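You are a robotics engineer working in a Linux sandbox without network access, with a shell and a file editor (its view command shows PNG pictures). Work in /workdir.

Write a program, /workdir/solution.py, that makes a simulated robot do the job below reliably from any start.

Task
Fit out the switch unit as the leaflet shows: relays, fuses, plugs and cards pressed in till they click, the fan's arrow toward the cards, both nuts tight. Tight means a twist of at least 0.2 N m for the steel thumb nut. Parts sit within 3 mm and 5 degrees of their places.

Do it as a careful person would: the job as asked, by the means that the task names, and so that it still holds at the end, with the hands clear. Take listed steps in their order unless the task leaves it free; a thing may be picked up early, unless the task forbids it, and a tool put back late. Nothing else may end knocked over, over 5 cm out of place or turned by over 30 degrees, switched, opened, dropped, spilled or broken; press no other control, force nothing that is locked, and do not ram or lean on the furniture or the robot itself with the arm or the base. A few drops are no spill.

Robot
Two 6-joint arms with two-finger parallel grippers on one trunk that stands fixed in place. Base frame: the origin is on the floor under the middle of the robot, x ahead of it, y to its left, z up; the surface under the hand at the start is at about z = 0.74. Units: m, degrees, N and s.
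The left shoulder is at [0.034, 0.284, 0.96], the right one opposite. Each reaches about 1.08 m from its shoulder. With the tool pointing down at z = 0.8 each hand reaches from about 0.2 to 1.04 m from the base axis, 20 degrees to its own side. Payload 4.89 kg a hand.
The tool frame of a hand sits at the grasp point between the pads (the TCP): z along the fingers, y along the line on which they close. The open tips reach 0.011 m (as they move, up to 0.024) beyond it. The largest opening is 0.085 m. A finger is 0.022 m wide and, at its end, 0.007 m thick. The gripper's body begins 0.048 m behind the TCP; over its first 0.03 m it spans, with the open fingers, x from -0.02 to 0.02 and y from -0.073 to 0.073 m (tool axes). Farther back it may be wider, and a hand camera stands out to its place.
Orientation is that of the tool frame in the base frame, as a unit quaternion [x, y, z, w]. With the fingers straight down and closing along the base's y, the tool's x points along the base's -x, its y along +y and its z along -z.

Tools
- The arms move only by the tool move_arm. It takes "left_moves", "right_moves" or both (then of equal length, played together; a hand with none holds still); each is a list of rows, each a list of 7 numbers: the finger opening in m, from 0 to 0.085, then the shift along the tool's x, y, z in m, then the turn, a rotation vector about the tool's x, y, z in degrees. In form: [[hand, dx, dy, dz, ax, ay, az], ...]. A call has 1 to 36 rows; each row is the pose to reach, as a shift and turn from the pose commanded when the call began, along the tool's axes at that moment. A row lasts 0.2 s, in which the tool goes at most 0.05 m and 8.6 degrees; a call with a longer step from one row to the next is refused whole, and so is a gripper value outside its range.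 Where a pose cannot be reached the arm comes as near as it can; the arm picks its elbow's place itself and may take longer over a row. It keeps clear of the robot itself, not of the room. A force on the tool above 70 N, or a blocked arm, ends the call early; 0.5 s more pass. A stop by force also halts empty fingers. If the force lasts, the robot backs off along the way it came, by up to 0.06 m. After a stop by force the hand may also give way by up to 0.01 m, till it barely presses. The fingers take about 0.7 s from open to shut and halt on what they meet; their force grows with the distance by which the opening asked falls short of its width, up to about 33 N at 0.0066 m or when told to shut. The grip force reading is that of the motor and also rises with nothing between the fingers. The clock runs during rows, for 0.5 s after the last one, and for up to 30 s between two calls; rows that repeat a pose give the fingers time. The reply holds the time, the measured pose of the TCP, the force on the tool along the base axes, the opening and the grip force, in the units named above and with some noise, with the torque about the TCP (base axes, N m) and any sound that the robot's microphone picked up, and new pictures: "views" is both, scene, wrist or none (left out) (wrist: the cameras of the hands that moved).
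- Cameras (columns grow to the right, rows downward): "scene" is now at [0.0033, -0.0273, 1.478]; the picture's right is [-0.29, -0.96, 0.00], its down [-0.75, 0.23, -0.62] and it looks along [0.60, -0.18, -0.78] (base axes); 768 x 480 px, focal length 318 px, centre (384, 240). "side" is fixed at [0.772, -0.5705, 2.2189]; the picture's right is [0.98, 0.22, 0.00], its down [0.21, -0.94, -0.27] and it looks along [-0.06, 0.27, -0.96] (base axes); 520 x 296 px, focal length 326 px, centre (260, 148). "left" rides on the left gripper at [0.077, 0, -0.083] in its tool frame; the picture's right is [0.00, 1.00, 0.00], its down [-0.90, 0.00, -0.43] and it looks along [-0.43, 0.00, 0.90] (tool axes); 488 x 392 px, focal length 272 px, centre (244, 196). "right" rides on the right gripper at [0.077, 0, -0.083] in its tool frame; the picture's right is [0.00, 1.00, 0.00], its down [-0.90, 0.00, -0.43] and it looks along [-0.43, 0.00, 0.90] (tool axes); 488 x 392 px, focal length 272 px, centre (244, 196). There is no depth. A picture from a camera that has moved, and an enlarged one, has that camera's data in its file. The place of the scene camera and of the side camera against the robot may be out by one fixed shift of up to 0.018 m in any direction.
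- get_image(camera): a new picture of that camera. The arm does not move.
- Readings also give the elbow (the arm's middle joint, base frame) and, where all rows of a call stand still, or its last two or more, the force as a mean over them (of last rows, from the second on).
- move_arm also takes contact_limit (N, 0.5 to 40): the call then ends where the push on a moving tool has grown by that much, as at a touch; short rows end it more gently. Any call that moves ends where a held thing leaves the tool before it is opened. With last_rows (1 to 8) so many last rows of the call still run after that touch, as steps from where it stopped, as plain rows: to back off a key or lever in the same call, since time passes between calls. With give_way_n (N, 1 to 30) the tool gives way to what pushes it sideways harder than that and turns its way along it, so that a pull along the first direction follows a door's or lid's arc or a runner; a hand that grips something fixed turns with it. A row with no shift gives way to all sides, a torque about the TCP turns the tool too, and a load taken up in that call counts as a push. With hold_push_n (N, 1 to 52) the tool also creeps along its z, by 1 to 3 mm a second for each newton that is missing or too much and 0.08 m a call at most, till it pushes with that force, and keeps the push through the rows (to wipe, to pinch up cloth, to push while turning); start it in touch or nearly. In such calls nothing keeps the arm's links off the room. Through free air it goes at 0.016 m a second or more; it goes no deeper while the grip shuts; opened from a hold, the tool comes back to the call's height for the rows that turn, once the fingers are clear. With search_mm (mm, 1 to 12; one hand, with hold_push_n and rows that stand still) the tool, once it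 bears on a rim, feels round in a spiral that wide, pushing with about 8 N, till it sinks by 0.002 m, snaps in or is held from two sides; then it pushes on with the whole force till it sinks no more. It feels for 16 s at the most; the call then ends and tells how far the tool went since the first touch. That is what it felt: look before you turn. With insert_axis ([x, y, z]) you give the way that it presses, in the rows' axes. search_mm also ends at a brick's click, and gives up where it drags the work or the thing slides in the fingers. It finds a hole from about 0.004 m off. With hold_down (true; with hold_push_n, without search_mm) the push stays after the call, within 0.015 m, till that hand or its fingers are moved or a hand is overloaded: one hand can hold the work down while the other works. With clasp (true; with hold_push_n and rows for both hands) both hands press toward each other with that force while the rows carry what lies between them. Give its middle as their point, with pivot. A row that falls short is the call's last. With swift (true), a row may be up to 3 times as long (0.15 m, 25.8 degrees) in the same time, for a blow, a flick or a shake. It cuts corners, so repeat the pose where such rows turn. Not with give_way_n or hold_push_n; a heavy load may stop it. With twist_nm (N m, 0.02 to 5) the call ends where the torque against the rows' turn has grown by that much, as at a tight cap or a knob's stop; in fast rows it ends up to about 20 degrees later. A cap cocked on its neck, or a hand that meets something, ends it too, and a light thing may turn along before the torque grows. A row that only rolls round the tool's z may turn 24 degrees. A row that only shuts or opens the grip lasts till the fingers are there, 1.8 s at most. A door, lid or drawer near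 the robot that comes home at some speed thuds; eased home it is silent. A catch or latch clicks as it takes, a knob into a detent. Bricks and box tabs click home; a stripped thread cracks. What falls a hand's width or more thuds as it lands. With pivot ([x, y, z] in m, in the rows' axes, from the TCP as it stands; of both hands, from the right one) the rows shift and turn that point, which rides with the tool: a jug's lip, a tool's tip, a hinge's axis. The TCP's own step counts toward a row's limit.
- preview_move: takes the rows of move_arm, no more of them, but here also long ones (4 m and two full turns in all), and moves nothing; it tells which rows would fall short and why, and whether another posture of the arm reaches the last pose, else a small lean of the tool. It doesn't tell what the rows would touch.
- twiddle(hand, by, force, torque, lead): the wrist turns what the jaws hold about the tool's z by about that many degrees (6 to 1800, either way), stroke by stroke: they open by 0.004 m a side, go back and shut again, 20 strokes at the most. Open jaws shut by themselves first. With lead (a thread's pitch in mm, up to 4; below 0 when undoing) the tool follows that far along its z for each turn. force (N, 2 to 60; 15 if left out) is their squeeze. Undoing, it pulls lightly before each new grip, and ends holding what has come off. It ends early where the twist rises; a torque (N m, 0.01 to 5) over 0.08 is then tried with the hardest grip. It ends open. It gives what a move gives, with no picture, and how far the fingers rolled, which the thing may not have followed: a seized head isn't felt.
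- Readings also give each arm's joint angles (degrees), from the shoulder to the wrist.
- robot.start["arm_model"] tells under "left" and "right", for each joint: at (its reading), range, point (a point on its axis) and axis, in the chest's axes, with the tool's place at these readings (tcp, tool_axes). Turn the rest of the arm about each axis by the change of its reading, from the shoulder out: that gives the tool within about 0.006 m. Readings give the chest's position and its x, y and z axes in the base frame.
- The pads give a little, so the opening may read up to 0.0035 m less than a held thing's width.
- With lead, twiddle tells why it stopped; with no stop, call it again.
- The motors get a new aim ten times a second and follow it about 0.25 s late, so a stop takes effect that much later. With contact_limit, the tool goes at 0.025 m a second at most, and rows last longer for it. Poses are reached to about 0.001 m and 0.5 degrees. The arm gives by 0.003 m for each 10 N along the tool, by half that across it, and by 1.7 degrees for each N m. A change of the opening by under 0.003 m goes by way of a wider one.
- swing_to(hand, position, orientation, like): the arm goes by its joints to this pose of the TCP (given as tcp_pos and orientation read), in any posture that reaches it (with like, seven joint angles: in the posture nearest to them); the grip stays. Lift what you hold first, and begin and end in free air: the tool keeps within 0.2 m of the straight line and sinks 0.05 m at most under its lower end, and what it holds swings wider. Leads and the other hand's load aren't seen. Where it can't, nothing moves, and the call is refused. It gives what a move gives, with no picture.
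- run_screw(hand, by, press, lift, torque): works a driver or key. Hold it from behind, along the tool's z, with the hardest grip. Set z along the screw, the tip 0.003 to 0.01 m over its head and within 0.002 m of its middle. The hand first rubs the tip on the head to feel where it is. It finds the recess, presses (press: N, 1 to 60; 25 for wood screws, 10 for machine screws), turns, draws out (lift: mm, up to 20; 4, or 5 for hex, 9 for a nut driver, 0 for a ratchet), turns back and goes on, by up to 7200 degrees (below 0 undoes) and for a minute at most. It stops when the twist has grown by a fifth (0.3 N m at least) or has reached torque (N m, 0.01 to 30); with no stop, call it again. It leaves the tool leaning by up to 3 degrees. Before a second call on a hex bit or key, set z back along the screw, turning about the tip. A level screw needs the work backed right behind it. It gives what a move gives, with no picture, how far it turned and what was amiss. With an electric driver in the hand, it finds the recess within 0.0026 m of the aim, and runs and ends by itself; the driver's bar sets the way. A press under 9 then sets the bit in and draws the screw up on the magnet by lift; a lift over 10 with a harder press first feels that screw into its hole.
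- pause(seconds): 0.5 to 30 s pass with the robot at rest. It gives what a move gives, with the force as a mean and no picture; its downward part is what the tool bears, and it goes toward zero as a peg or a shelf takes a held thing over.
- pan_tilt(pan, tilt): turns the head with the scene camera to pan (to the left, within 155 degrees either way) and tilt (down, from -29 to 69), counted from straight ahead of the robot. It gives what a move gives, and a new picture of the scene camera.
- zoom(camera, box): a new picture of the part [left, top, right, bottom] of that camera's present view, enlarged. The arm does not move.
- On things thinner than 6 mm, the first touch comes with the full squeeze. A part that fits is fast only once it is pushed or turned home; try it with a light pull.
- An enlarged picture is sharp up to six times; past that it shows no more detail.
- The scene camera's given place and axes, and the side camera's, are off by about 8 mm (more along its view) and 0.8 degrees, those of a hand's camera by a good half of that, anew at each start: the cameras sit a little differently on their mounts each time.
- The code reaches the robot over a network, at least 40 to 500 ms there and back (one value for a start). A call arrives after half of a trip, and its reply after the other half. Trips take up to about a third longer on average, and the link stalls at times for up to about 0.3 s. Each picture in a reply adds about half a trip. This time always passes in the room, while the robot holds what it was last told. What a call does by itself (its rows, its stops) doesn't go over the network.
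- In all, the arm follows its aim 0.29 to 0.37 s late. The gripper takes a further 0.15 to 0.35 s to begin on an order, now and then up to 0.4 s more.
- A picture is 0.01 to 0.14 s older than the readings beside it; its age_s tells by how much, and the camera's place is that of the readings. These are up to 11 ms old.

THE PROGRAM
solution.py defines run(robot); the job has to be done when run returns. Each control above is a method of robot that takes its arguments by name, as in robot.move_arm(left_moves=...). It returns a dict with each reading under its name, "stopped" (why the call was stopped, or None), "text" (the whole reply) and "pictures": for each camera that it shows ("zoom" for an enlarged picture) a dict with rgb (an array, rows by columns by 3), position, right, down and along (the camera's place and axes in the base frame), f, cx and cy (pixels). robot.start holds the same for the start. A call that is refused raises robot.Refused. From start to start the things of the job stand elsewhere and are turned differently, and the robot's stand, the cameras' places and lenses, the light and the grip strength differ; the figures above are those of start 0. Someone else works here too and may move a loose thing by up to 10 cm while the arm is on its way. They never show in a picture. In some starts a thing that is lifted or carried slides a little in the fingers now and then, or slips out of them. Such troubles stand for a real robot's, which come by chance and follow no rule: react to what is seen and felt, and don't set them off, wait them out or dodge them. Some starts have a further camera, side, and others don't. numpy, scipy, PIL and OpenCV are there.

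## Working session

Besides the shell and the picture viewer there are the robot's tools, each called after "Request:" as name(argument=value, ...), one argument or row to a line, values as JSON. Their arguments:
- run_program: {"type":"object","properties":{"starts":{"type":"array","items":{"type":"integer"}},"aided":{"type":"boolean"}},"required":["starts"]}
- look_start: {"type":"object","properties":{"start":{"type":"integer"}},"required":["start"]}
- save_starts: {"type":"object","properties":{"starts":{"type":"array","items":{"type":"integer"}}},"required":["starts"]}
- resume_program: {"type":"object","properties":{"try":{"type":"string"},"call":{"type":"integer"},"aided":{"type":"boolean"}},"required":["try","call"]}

Start 0 reads:
time_s: 0.0
left_tcp_pos: [0.5809, 0.1856, 1.0571]
left_orientation: [0.0, 1.0, 0.0, 0.0]
left_force: [0.0, 0.0, 0.4]
left_wrist_torque: [0.0, -0.01, -0.03]
left_grip_width: 0.0853
left_grasp_force: 0.0
left_joint angles: [10.7, 9.7, 0.0, 92.1, 101.8, 90.0, 10.7]
left_elbow: [0.1289, 0.4001, 1.3792]
right_tcp_pos: [0.5124, -0.3594, 1.1356]
right_orientation: [0.0, 1.0, 0.0, 0.0]
right_force: [0.4, 0.2, 0.2]
right_wrist_torque: [0.01, -0.01, 0.01]
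right_grip_width: 0.0852
right_grasp_force: 0.1
right_joint angles: [-9.4, -7.5, 0.0, 98.1, 90.5, 90.0, -9.5]
right_elbow: [0.0067, -0.4036, 1.3822]
chest position: [-0.0001, 0.0002, 0.9599]
chest axes: [[1.0, 0.0, 0.0], [0.0, 1.0, 0.0], [0.0, 0.0, 1.0]]
head pan, tilt: [-17.0, 51.4]
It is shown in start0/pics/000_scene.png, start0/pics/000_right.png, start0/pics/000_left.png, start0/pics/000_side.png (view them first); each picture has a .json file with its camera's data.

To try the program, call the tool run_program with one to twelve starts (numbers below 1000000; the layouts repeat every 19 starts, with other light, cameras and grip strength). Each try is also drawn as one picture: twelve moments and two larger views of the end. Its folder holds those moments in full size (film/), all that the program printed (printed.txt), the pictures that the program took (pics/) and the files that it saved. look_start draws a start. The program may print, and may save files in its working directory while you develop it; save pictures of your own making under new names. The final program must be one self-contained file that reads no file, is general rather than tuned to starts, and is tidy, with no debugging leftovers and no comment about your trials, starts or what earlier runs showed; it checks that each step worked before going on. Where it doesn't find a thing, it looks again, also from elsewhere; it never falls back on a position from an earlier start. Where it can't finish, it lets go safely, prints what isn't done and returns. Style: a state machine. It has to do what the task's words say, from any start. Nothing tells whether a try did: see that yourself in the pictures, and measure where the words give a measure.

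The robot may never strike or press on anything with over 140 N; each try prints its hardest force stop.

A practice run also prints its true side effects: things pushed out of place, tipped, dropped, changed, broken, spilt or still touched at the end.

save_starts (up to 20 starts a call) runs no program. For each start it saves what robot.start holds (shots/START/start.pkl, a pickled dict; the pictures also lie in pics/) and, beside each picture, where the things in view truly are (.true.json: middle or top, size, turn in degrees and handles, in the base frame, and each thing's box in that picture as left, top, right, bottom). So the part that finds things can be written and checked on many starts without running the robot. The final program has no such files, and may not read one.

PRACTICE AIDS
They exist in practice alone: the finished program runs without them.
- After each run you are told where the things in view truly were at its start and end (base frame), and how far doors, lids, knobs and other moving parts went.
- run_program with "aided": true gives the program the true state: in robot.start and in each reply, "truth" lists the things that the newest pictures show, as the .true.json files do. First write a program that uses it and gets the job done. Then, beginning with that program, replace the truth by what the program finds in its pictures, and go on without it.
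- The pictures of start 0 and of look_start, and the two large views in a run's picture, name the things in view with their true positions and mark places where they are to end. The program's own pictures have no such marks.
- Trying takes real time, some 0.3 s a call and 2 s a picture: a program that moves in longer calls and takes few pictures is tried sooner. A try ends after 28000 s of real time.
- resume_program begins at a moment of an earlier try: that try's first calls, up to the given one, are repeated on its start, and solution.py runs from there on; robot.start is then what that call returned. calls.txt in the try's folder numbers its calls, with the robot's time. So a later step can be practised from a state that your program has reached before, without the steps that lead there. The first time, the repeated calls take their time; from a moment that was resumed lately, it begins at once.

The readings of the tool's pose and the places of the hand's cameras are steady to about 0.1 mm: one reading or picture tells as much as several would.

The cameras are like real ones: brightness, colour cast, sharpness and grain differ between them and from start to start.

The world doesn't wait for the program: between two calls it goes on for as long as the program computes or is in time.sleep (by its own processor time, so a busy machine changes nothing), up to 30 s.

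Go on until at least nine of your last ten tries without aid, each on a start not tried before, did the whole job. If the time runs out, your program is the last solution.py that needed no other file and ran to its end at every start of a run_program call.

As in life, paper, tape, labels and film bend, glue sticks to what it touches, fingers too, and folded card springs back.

```bash
cd /workdir; ls -laR . | head -50; cat start0/pics/*.json; nproc; free -g; python3 -V; pip list 2>/dev/null
```

```text
.:
total 16
drwxr-xr-x  4 agent agent 4096 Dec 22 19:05 .
drwxr-xr-x 22 root  root  4096 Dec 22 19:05 ..
drwxr-xr-x  2 agent agent 4096 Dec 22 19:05 pics
drwxr-xr-x  3 agent agent 4096 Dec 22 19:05 start0

./pics:
total 8
drwxr-xr-x 2 agent agent 4096 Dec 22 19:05 .
drwxr-xr-x 4 agent agent 4096 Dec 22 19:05 ..

./start0:
total 12
drwxr-xr-x 3 agent agent 4096 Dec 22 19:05 .
drwxr-xr-x 4 agent agent 4096 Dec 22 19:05 ..
drwxr-xr-x 2 agent agent 4096 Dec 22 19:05 pics

./start0/pics:
total 1184
drwxr-xr-x 2 agent agent   4096 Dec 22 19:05 .
drwxr-xr-x 3 agent agent   4096 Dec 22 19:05 ..
-rw-r--r-- 1 agent agent    195 Jan  1  1970 000_left.json
-rw-r--r-- 1 agent agent 238309 Jan  1  1970 000_left.png
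-rw-r--r-- 1 agent agent    193 Jan  1  1970 000_right.json
-rw-r--r-- 1 agent agent 255293 Jan  1  1970 000_right.png
-rw-r--r-- 1 agent agent    198 Jan  1  1970 000_scene.json
-rw-r--r-- 1 agent agent 453166 Jan  1  1970 000_scene.png
-rw-r--r-- 1 agent agent    197 Jan  1  1970 000_side.json
-rw-r--r-- 1 agent agent 230183 Jan  1  1970 000_side.png
{"position": [0.503, 0.1855, 1.1401], "right": [0.0012, 1.0, 0.0004], "down": [0.9028, -0.0013, 0.4302], "along": [0.4302, -0.0002, -0.9028], "f": 271.9, "cx": 244.0, "cy": 196.0, "age_s": 0.046}{"position": [0.4359, -0.3585, 1.2181], "right": [0.0012, 1.0, 0.0005], "down": [0.9028, -0.0012, 0.43], "along": [0.43, -0.0001, -0.9028], "f": 271.9, "cx": 244.0, "cy": 196.0, "age_s": 0.051}{"position": [0.0033, -0.0273, 1.478], "right": [-0.2916, -0.9565, 0.0], "down": [-0.7479, 0.228, -0.6234], "along": [0.5963, -0.1818, -0.7819], "f": 317.5, "cx": 384.0, "cy": 240.0, "age_s": 0.043}{"position": [0.772, -0.5705, 2.2189], "right": [0.9763, 0.2165, 0.0], "down": [0.2083, -0.9395, -0.2717], "along": [-0.0588, 0.2653, -0.9624], "f": 326.0, "cx": 260.0, "cy": 148.0, "age_s": 0.088}2
               total        used        free      shared  buff/cache   available
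Mem:               3           0           3           0           0           3
Swap:              0           0           0
Python 3.13.15
```

View /workdir/start0/pics/000_scene.png

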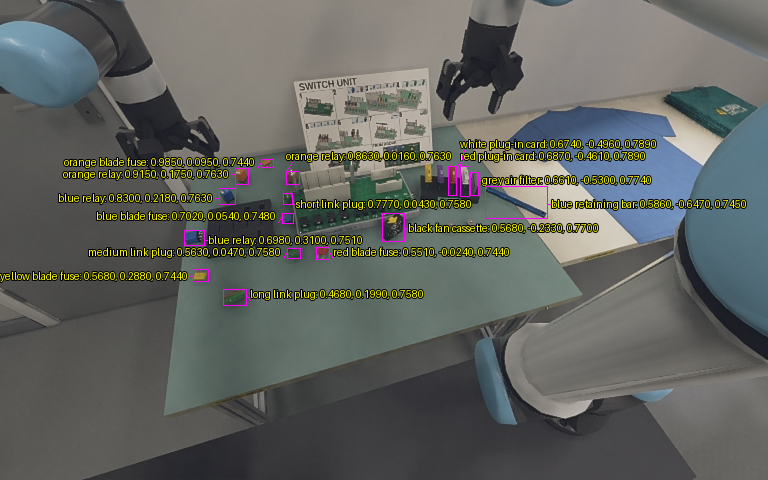

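View /workdir/start0/pics/000_right.png

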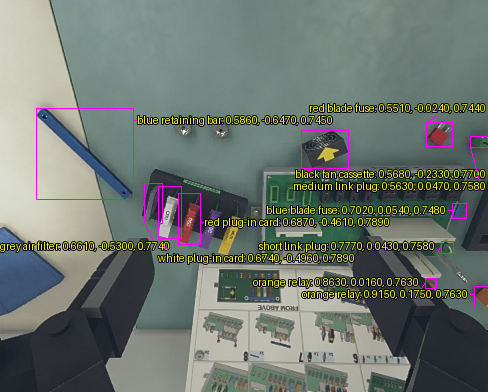

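View /workdir/start0/pics/000_left.png

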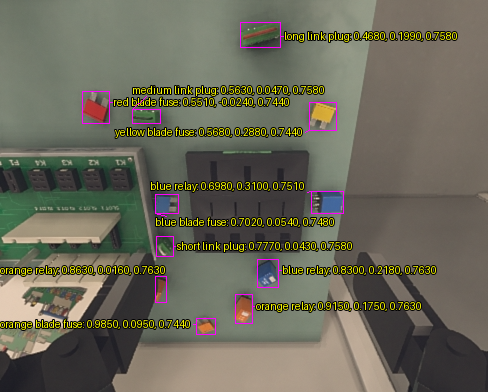

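View /workdir/start0/pics/000_side.png

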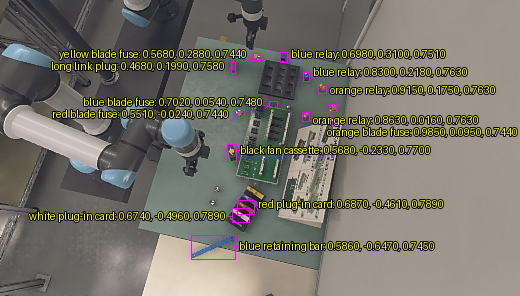

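Request:
save_starts(
  starts=[0,1,2,3,4,5,6,7,8,9,10,11,12,13,14,15,16,17,18],
)

```text
shots/0: start.pkl, pics/000_scene.true.json, pics/000_right.true.json, pics/000_left.true.json, pics/000_side.true.json
shots/1: start.pkl, pics/000_scene.true.json, pics/000_right.true.json, pics/000_left.true.json, pics/000_side.true.json
shots/2: start.pkl, pics/000_scene.true.json, pics/000_right.true.json, pics/000_left.true.json, pics/000_side.true.json
shots/3: start.pkl, pics/000_scene.true.json, pics/000_right.true.json, pics/000_left.true.json, pics/000_side.true.json
shots/4: start.pkl, pics/000_scene.true.json, pics/000_right.true.json, pics/000_left.true.json, pics/000_side.true.json
shots/5: start.pkl, pics/000_scene.true.json, pics/000_right.true.json, pics/000_left.true.json, pics/000_side.true.json
shots/6: start.pkl, pics/000_scene.true.json, pics/000_right.true.json, pics/000_left.true.json, pics/000_side.true.json
shots/7: start.pkl, pics/000_scene.true.json, pics/000_right.true.json, pics/000_left.true.json, pics/000_side.true.json
shots/8: start.pkl, pics/000_scene.true.json, pics/000_right.true.json, pics/000_left.true.json, pics/000_side.true.json
shots/9: start.pkl, pics/000_scene.true.json, pics/000_right.true.json, pics/000_left.true.json, pics/000_side.true.json
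shots/10: start.pkl, pics/000_scene.true.json, pics/000_right.true.json, pics/000_left.true.json, pics/000_side.true.json
shots/11: start.pkl, pics/000_scene.true.json, pics/000_right.true.json, pics/000_left.true.json, pics/000_side.true.json
shots/12: start.pkl, pics/000_scene.true.json, pics/000_right.true.json, pics/000_left.true.json, pics/000_side.true.json
shots/13: start.pkl, pics/000_scene.true.json, pics/000_right.true.json, pics/000_left.true.json, pics/000_side.true.json
shots/14: start.pkl, pics/000_scene.true.json, pics/000_right.true.json, pics/000_left.true.json, pics/000_side.true.json
shots/15: start.pkl, pics/000_scene.true.json, pics/000_right.true.json, pics/000_left.true.json, pics/000_side.true.json
shots/16: start.pkl, pics/000_scene.true.json, pics/000_right.true.json, pics/000_left.true.json, pics/000_side.true.json
shots/17: start.pkl, pics/000_scene.true.json, pics/000_right.true.json, pics/000_left.true.json, pics/000_side.true.json
shots/18: start.pkl, pics/000_scene.true.json, pics/000_right.true.json, pics/000_left.true.json, pics/000_side.true.json
```

```bash
cd /workdir; ls -R shots | head -40; cat shots/0/pics/*scene.true.json; python3 -c "import numpy,scipy,cv2,PIL;print(numpy.__version__,scipy.__version__,cv2.__version__,PIL.__version__)"; python3 -c "import matplotlib"; python3 -c "import torch"; python3 -c "import sklearn"; which gcc g++
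```

```text
shots:
0
1
10
11
12
13
14
15
16
17
18
2
3
4
5
6
7
8
9

shots/0:
pics
start.pkl

shots/0/pics:
000_left.json
000_left.png
000_left.true.json
000_right.json
000_right.png
000_right.true.json
000_scene.json
000_scene.png
000_scene.true.json
000_side.json
000_side.png
000_side.true.json

shots/1:
{"time_s": 0.0, "things": [{"name": "black fan cassette", "centre": [0.568, -0.233, 0.77], "size": [0.025, 0.06, 0.06], "yaw": 25.0, "tilt": 0, "foot_top_z": [0.74, 0.8], "box": [382, 213, 404, 241]}, {"name": "grey air filter", "centre": [0.661, -0.53, 0.774], "size": [0.008, 0.06, 0.06], "yaw": -111.0, "tilt": 0, "foot_top_z": [0.744, 0.804], "box": [470, 172, 478, 195]}, {"name": "blue retaining bar", "centre": [0.586, -0.647, 0.745], "size": [0.198, 0.018, 0.01], "yaw": 36.0, "tilt": 0, "foot_top_z": [0.74, 0.75], "box": [485, 186, 547, 218]}, {"name": "orange relay", "centre": [0.863, 0.016, 0.763], "size": [0.022, 0.028, 0.047], "yaw": -25.0, "tilt": 0, "foot_top_z": [0.74, 0.787], "box": [286, 171, 299, 184]}, {"name": "blue relay", "centre": [0.698, 0.31, 0.751], "size": [0.022, 0.028, 0.047], "yaw": -95.0, "tilt": 90, "foot_top_z": [0.74, 0.761], "box": [184, 230, 204, 245]}, {"name": "orange relay", "centre": [0.915, 0.175, 0.763], "size": [0.022, 0.028, 0.047], "yaw": -118.0, "tilt": 0, "foot_top_z": [0.74, 0.787], "box": [235, 168, 248, 184]}, {"name": "blue relay", "centre": [0.83, 0.218, 0.763], "size": [0.022, 0.028, 0.047], "yaw": -147.0, "tilt": 0, "foot_top_z": [0.74, 0.787], "box": [219, 188, 235, 204]}, {"name": "orange blade fuse", "centre": [0.985, 0.095, 0.744], "size": [0.009, 0.029, 0.033], "yaw": 27.0, "tilt": 88, "foot_top_z": [0.739, 0.749], "box": [261, 159, 273, 167]}, {"name": "red blade fuse", "centre": [0.551, -0.024, 0.744], "size": [0.009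, 0.029, 0.033], "yaw": -29.0, "tilt": 88, "foot_top_z": [0.739, 0.749], "box": [316, 247, 329, 259]}, {"name": "yellow blade fuse", "centre": [0.568, 0.288, 0.744], "size": [0.009, 0.029, 0.033], "yaw": 164.0, "tilt": 88, "foot_top_z": [0.739, 0.749], "box": [193, 269, 208, 281]}, {"name": "blue blade fuse", "centre": [0.702, 0.054, 0.748], "size": [0.009, 0.029, 0.033], "yaw": -84.0, "tilt": 69, "foot_top_z": [0.736, 0.76], "box": [282, 213, 293, 223]}, {"name": "long link plug", "centre": [0.468, 0.199, 0.758], "size": [0.014, 0.046, 0.037], "yaw": 13.0, "tilt": 0, "foot_top_z": [0.74, 0.777], "box": [223, 289, 246, 305]}, {"name": "short link plug", "centre": [0.777, 0.043, 0.758], "size": [0.014, 0.023, 0.037], "yaw": -61.0, "tilt": 0, "foot_top_z": [0.74, 0.777], "box": [283, 193, 292, 204]}, {"name": "medium link plug", "centre": [0.563, 0.047, 0.758], "size": [0.014, 0.03, 0.037], "yaw": -5.0, "tilt": 0, "foot_top_z": [0.74, 0.777], "box": [287, 248, 300, 258]}, {"name": "red plug-in card", "centre": [0.687, -0.461, 0.789], "size": [0.018, 0.08, 0.091], "yaw": -111.0, "tilt": 1, "foot_top_z": [0.744, 0.835], "box": [448, 166, 456, 195]}, {"name": "white plug-in card", "centre": [0.674, -0.496, 0.789], "size": [0.018, 0.08, 0.091], "yaw": -111.0, "tilt": 1, "foot_top_z": [0.744, 0.835], "box": [460, 166, 469, 196]}]}2.3.5 1.16.1 4.12.0 12.3.0Traceback (most recent call last):
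  File "<string>", line 1, in <module>
    import matplotlib
ModuleNotFoundError: No module named 'matplotlib'
Traceback (most recent call last):
  File "<string>", line 1, in <module>
    import torch
ModuleNotFoundError: No module named 'torch'
Traceback (most recent call last):
  File "<string>", line 1, in <module>
    import sklearn
ModuleNotFoundError: No module named 'sklearn'
which: no gcc in (/usr/local/sbin:/usr/local/bin:/usr/sbin:/usr/bin:/sbin:/bin)
which: no g++ in (/usr/local/sbin:/usr/local/bin:/usr/sbin:/usr/bin:/sbin:/bin)
```

```bash
cd /workdir; python3 -c "
import pickle
s=pickle.load(open('shots/0/start.pkl','rb'))
for k,v in s.items():
    if k=='pictures':
        for kk,vv in v.items(): print(kk,{a:(b.shape if hasattr(b,'shape') else b) for a,b in vv.items()})
    else: print(k,repr(v))
"
mkdir -p tmp; python3 -c "
import cv2,numpy as np
for g in range(0,19,6):
    ims=[cv2.imread(f'shots/{i}/pics/000_scene.png') for i in range(g,min(g+6,19))]
    while len(ims)<6: ims.append(np.zeros_like(ims[0]))
    cv2.imwrite(f'tmp/sc{g}.png',np.vstack([np.hstack(ims[i:i+2]) for i in (0,2,4)]))
"
```

```text
stopped None
text 'time_s: 0.0\nleft_tcp_pos: [0.5809, 0.1856, 1.0571]\nleft_orientation: [0.0, 1.0, 0.0, 0.0]\nleft_force: [0.0, 0.0, 0.4]\nleft_wrist_torque: [0.0, -0.01, -0.03]\nleft_grip_width: 0.0853\nleft_grasp_force: 0.0\nleft_joint angles: [10.7, 9.7, 0.0, 92.1, 101.8, 90.0, 10.7]\nleft_elbow: [0.1289, 0.4001, 1.3792]\nright_tcp_pos: [0.5124, -0.3594, 1.1356]\nright_orientation: [0.0, 1.0, 0.0, 0.0]\nright_force: [0.4, 0.2, 0.2]\nright_wrist_torque: [0.01, -0.01, 0.01]\nright_grip_width: 0.0852\nright_grasp_force: 0.1\nright_joint angles: [-9.4, -7.5, 0.0, 98.1, 90.5, 90.0, -9.5]\nright_elbow: [0.0067, -0.4036, 1.3822]\nchest position: [-0.0001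, 0.0002, 0.9599]\nchest axes: [[1.0, 0.0, 0.0], [0.0, 1.0, 0.0], [0.0, 0.0, 1.0]]\nhead pan, tilt: [-17.0, 51.4]'
time_s 0.0
left_tcp_pos [0.5809, 0.1856, 1.0571]
left_orientation [0.0, 1.0, 0.0, 0.0]
left_force [0.0, 0.0, 0.4]
left_wrist_torque [0.0, -0.01, -0.03]
left_grip_width 0.0853
left_grasp_force 0.0
left_joint angles [10.7, 9.7, 0.0, 92.1, 101.8, 90.0, 10.7]
left_elbow [0.1289, 0.4001, 1.3792]
right_tcp_pos [0.5124, -0.3594, 1.1356]
right_orientation [0.0, 1.0, 0.0, 0.0]
right_force [0.4, 0.2, 0.2]
right_wrist_torque [0.01, -0.01, 0.01]
right_grip_width 0.0852
right_grasp_force 0.1
right_joint angles [-9.4, -7.5, 0.0, 98.1, 90.5, 90.0, -9.5]
right_elbow [0.0067, -0.4036, 1.3822]
chest position [-0.0001, 0.0002, 0.9599]
chest axes [[1.0, 0.0, 0.0], [0.0, 1.0, 0.0], [0.0, 0.0, 1.0]]
head pan, tilt [-17.0, 51.4]
scene {'position': (3,), 'right': (3,), 'down': (3,), 'along': (3,), 'f': 317.5, 'cx': 384.0, 'cy': 240.0, 'age_s': 0.043, 'rgb': (480, 768, 3)}
right {'position': (3,), 'right': (3,), 'down': (3,), 'along': (3,), 'f': 271.9, 'cx': 244.0, 'cy': 196.0, 'age_s': 0.051, 'rgb': (392, 488, 3)}
left {'position': (3,), 'right': (3,), 'down': (3,), 'along': (3,), 'f': 271.9, 'cx': 244.0, 'cy': 196.0, 'age_s': 0.046, 'rgb': (392, 488, 3)}
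side {'position': (3,), 'right': (3,), 'down': (3,), 'along': (3,), 'f': 326.0, 'cx': 260.0, 'cy': 148.0, 'age_s': 0.088, 'rgb': (296, 520, 3)}
arm_model {'left': {'at': [10.66, 9.68, 0.0, 92.07, 101.76, 90.0, 10.66], 'range': [[-170.0, 170.0], [-95.0, 112.0], [0.0, 0.0], [2.0, 164.0], [-66.0, 273.0], [-170.0, 170.0], [-175.0, 175.0]], 'point': [[0.06, 0.42, 0.0], [0.0345, 0.2844, 0.0], [0.0345, 0.2844, 0.0], [0.129, 0.3999, 0.4189], [0.5061, 0.3289, 0.3391], [0.4826, 0.2041, 0.3391], [0.5809, 0.1856, 0.2391]], 'axis': [[0.0, 0.0, -1.0], [0.185, 0.9827, 0.0], [0.0, 0.0, 0.0], [0.185, 0.9827, 0.0], [-0.185, -0.9827, 0.0], [0.9827, -0.185, 0.0001], [-0.0001, 0.0001, 1.0]], 'slides': [False, False, False, False, False, False, False], 'tcp': [0.5809, 0.1855, 0.0971], 'tool_axes': [[-1.0, 0.0, -0.0001], [0.0, 1.0, -0.0001], [0.0001, -0.0001, -1.0]]}, 'right': {'at': [-9.45, -7.53, 0.0, 98.07, 90.54, 90.0, -9.45], 'range': [[-170.0, 170.0], [-95.0, 112.0], [0.0, 0.0], [2.0, 164.0], [-66.0, 273.0], [-170.0, 170.0], [-175.0, 175.0]], 'point': [[0.06, -0.42, 0.0], [0.0827, -0.2839, 0.0], [0.0827, -0.2839, 0.0], [0.0062, -0.404, 0.4213], [0.3929, -0.4683, 0.4176], [0.4137, -0.343, 0.4176], [0.5124, -0.3595, 0.3176]], 'axis': [[0.0, 0.0, 1.0], [0.1642, 0.9864, 0.0], [0.0, 0.0, 0.0], [0.1642, 0.9864, 0.0], [-0.1642, -0.9864, 0.0], [-0.9864, 0.1642, 0.0], [0.0, 0.0, -1.0]], 'slides': [False, False, False, False, False, False, False], 'tcp': [0.5124, -0.3594, 0.1756], 'tool_axes': [[-1.0, 0.0, 0.0], [0.0, 1.0, 0.0], [0.0, 0.0, -1.0]]}}
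```

View /workdir/tmp/sc0.png

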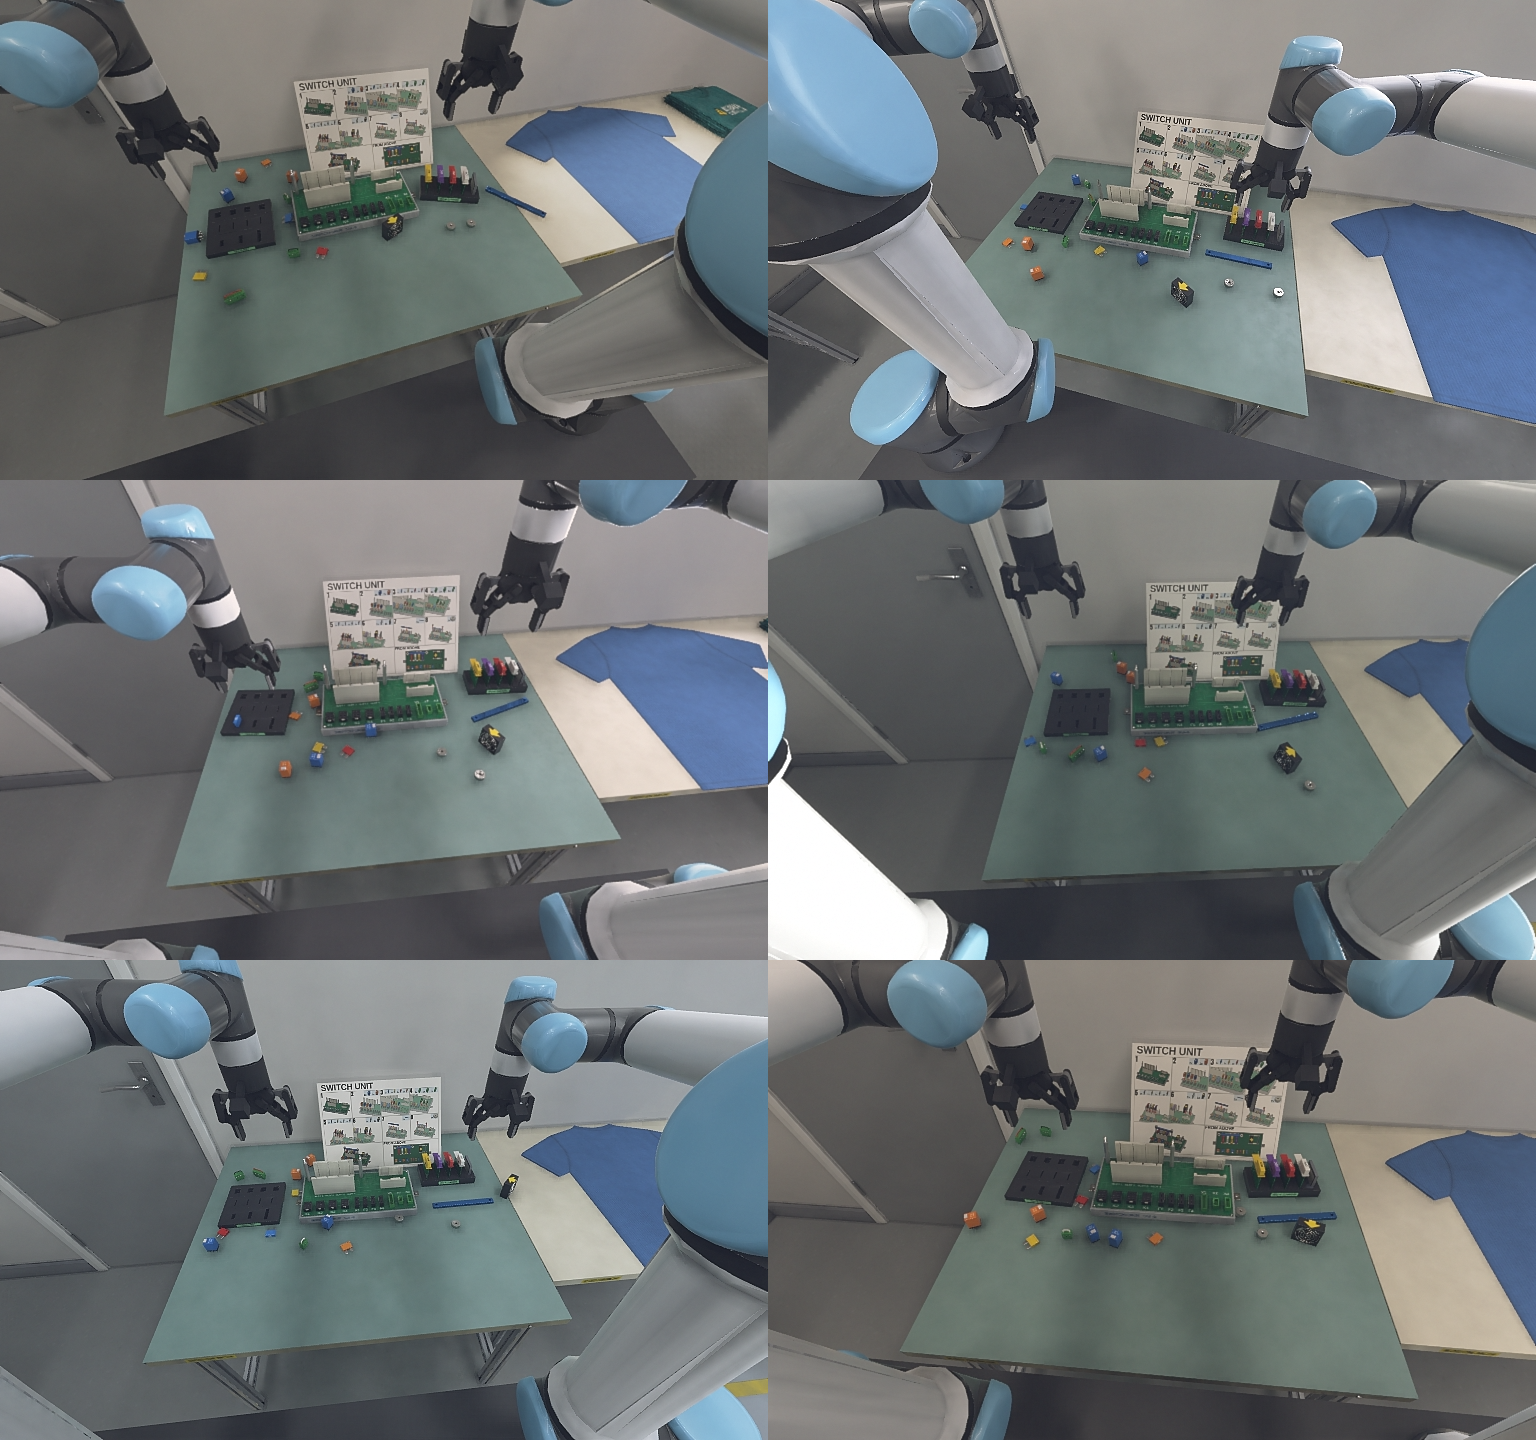

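```bash
cd /workdir; cat > solution.py <<'EOF'
import numpy as np, cv2, pickle
def run(robot):
    def sv(n,p): cv2.imwrite(n+'.png',p['rgb'][:,:,::-1])
    r=robot.zoom(camera='scene',box=[285,60,440,185]); p=r['pictures']['zoom']; print({k:v for k,v in p.items() if k!='rgb'},p['rgb'].shape); sv('z0',p)
    print(r['text'])
    r=robot.zoom(camera='scene',box=[290,65,370,125]); sv('z1',r['pictures']['zoom']);print(r['pictures']['zoom']['rgb'].shape)
    r=robot.zoom(camera='scene',box=[280,160,430,250]); sv('z2',r['pictures']['zoom']);print(r['pictures']['zoom']['rgb'].shape)
    r=robot.zoom(camera='right',box=[180,250,440,392]); sv('z3',r['pictures']['zoom']);print(r['pictures']['zoom']['rgb'].shape)
    r=robot.zoom(camera='right',box=[0,0,488,392]); sv('z4',r['pictures']['zoom']);print(r['pictures']['zoom']['rgb'].shape)
    r=robot.zoom(camera='scene',box=[0,0,768,480]); sv('z5',r['pictures']['zoom']);print(r['pictures']['zoom']['rgb'].shape)
    print(r['text'])
EOF
```

```text
(no output)
```

Request:
run_program(
  starts=[0],
  aided=true,
)

```text
start 0: the program ran to its end; ended at 1 s after 6 calls; force stops 0; side effects: none; picture: runs/002_start0/film.png
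truly, at the start (base frame, m): black fan cassette middle [0.568, -0.233, 0.77], turned 25.0 degrees; grey air filter middle [0.661, -0.53, 0.774], turned -111.0 degrees; blue retaining bar middle [0.586, -0.647, 0.745], turned 36.0 degrees; orange relay middle [0.863, 0.016, 0.763], turned -25.0 degrees; blue relay middle [0.698, 0.31, 0.751], turned -95.0 degrees; orange relay middle [0.915, 0.175, 0.763], turned -118.0 degrees; blue relay middle [0.83, 0.218, 0.763], turned -147.0 degrees; orange blade fuse middle [0.985, 0.095, 0.744], turned 27.0 degrees; red blade fuse middle [0.551, -0.024, 0.744], turned -29.0 degrees; yellow blade fuse middle [0.568, 0.288, 0.744], turned 164.0 degrees; blue blade fuse middle [0.702, 0.054, 0.748], turned -84.0 degrees; long link plug middle [0.468, 0.199, 0.758], turned 13.0 degrees; short link plug middle [0.777, 0.043, 0.758], turned -61.0 degrees; medium link plug middle [0.563, 0.047, 0.758], turned -5.0 degrees; red plug-in card middle [0.687, -0.461, 0.789], turned -111.0 degrees; white plug-in card middle [0.674, -0.496, 0.789], turned -111.0 degrees
truly, at the end (base frame, m): black fan cassette middle [0.568, -0.233, 0.77], turned 25.0 degrees; grey air filter middle [0.661, -0.53, 0.774], turned -111.0 degrees; blue retaining bar middle [0.586, -0.647, 0.745], turned 36.0 degrees; orange relay middle [0.863, 0.016, 0.763], turned -25.0 degrees; blue relay middle [0.698, 0.31, 0.751], turned -95.0 degrees; orange relay middle [0.915, 0.175, 0.763], turned -118.0 degrees; blue relay middle [0.83, 0.218, 0.763], turned -147.0 degrees; orange blade fuse middle [0.985, 0.095, 0.744], turned 27.0 degrees; red blade fuse middle [0.551, -0.024, 0.744], turned -29.0 degrees; yellow blade fuse middle [0.568, 0.288,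 0.744], turned 164.0 degrees; blue blade fuse middle [0.702, 0.054, 0.748], turned -84.0 degrees; long link plug middle [0.468, 0.199, 0.758], turned 13.0 degrees; short link plug middle [0.777, 0.043, 0.758], turned -61.0 degrees; medium link plug middle [0.563, 0.047, 0.758], turned -5.0 degrees; red plug-in card middle [0.687, -0.461, 0.789], turned -111.0 degrees; white plug-in card middle [0.674, -0.496, 0.789], turned -111.0 degrees
{'position': array([ 0.0033, -0.0273,  1.478 ]), 'right': array([-0.2916, -0.9565,  0.    ]), 'down': array([-0.7479,  0.228 , -0.6234]), 'along': array([ 0.5963, -0.1818, -0.7819]), 'f': 1219.2, 'cx': 466.6, 'cy': 691.2, 'age_s': 0.047} (480, 768, 3)
3.84 times; it has an f, cx and cy of its own
(480, 768, 3)
(480, 768, 3)
(392, 488, 3)
(392, 488, 3)
(480, 768, 3)
1.00 times; it has an f, cx and cy of its own
```

```bash
cd /workdir; ls -R runs | head -60; cat runs/002_start0/calls.txt
```

```text
runs:
002_start0

runs/002_start0:
calls.txt
film
film.png
pics
printed.txt
solution.py
z0.png
z1.png
z2.png
z3.png
z4.png
z5.png

runs/002_start0/film:
00_0s.png
01_0s.png
02_0s.png
03_0s.png
04_0s.png
05_0s.png
06_1s.png
07_1s.png
08_1s.png
09_1s.png
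10_1s.png
11_1s.png

runs/002_start0/pics:
000_left.json
000_left.png
000_right.json
000_right.png
000_scene.json
000_scene.png
000_side.json
000_side.png
001_zoom.json
001_zoom.png
002_zoom.json
002_zoom.png
003_zoom.json
003_zoom.png
004_zoom.json
004_zoom.png
005_zoom.json
005_zoom.png
006_zoom.json
006_zoom.png
1 0.1 s zoom
2 0.2 s zoom
3 0.3 s zoom
4 0.4 s zoom
5 0.5 s zoom
6 0.5 s zoom
```

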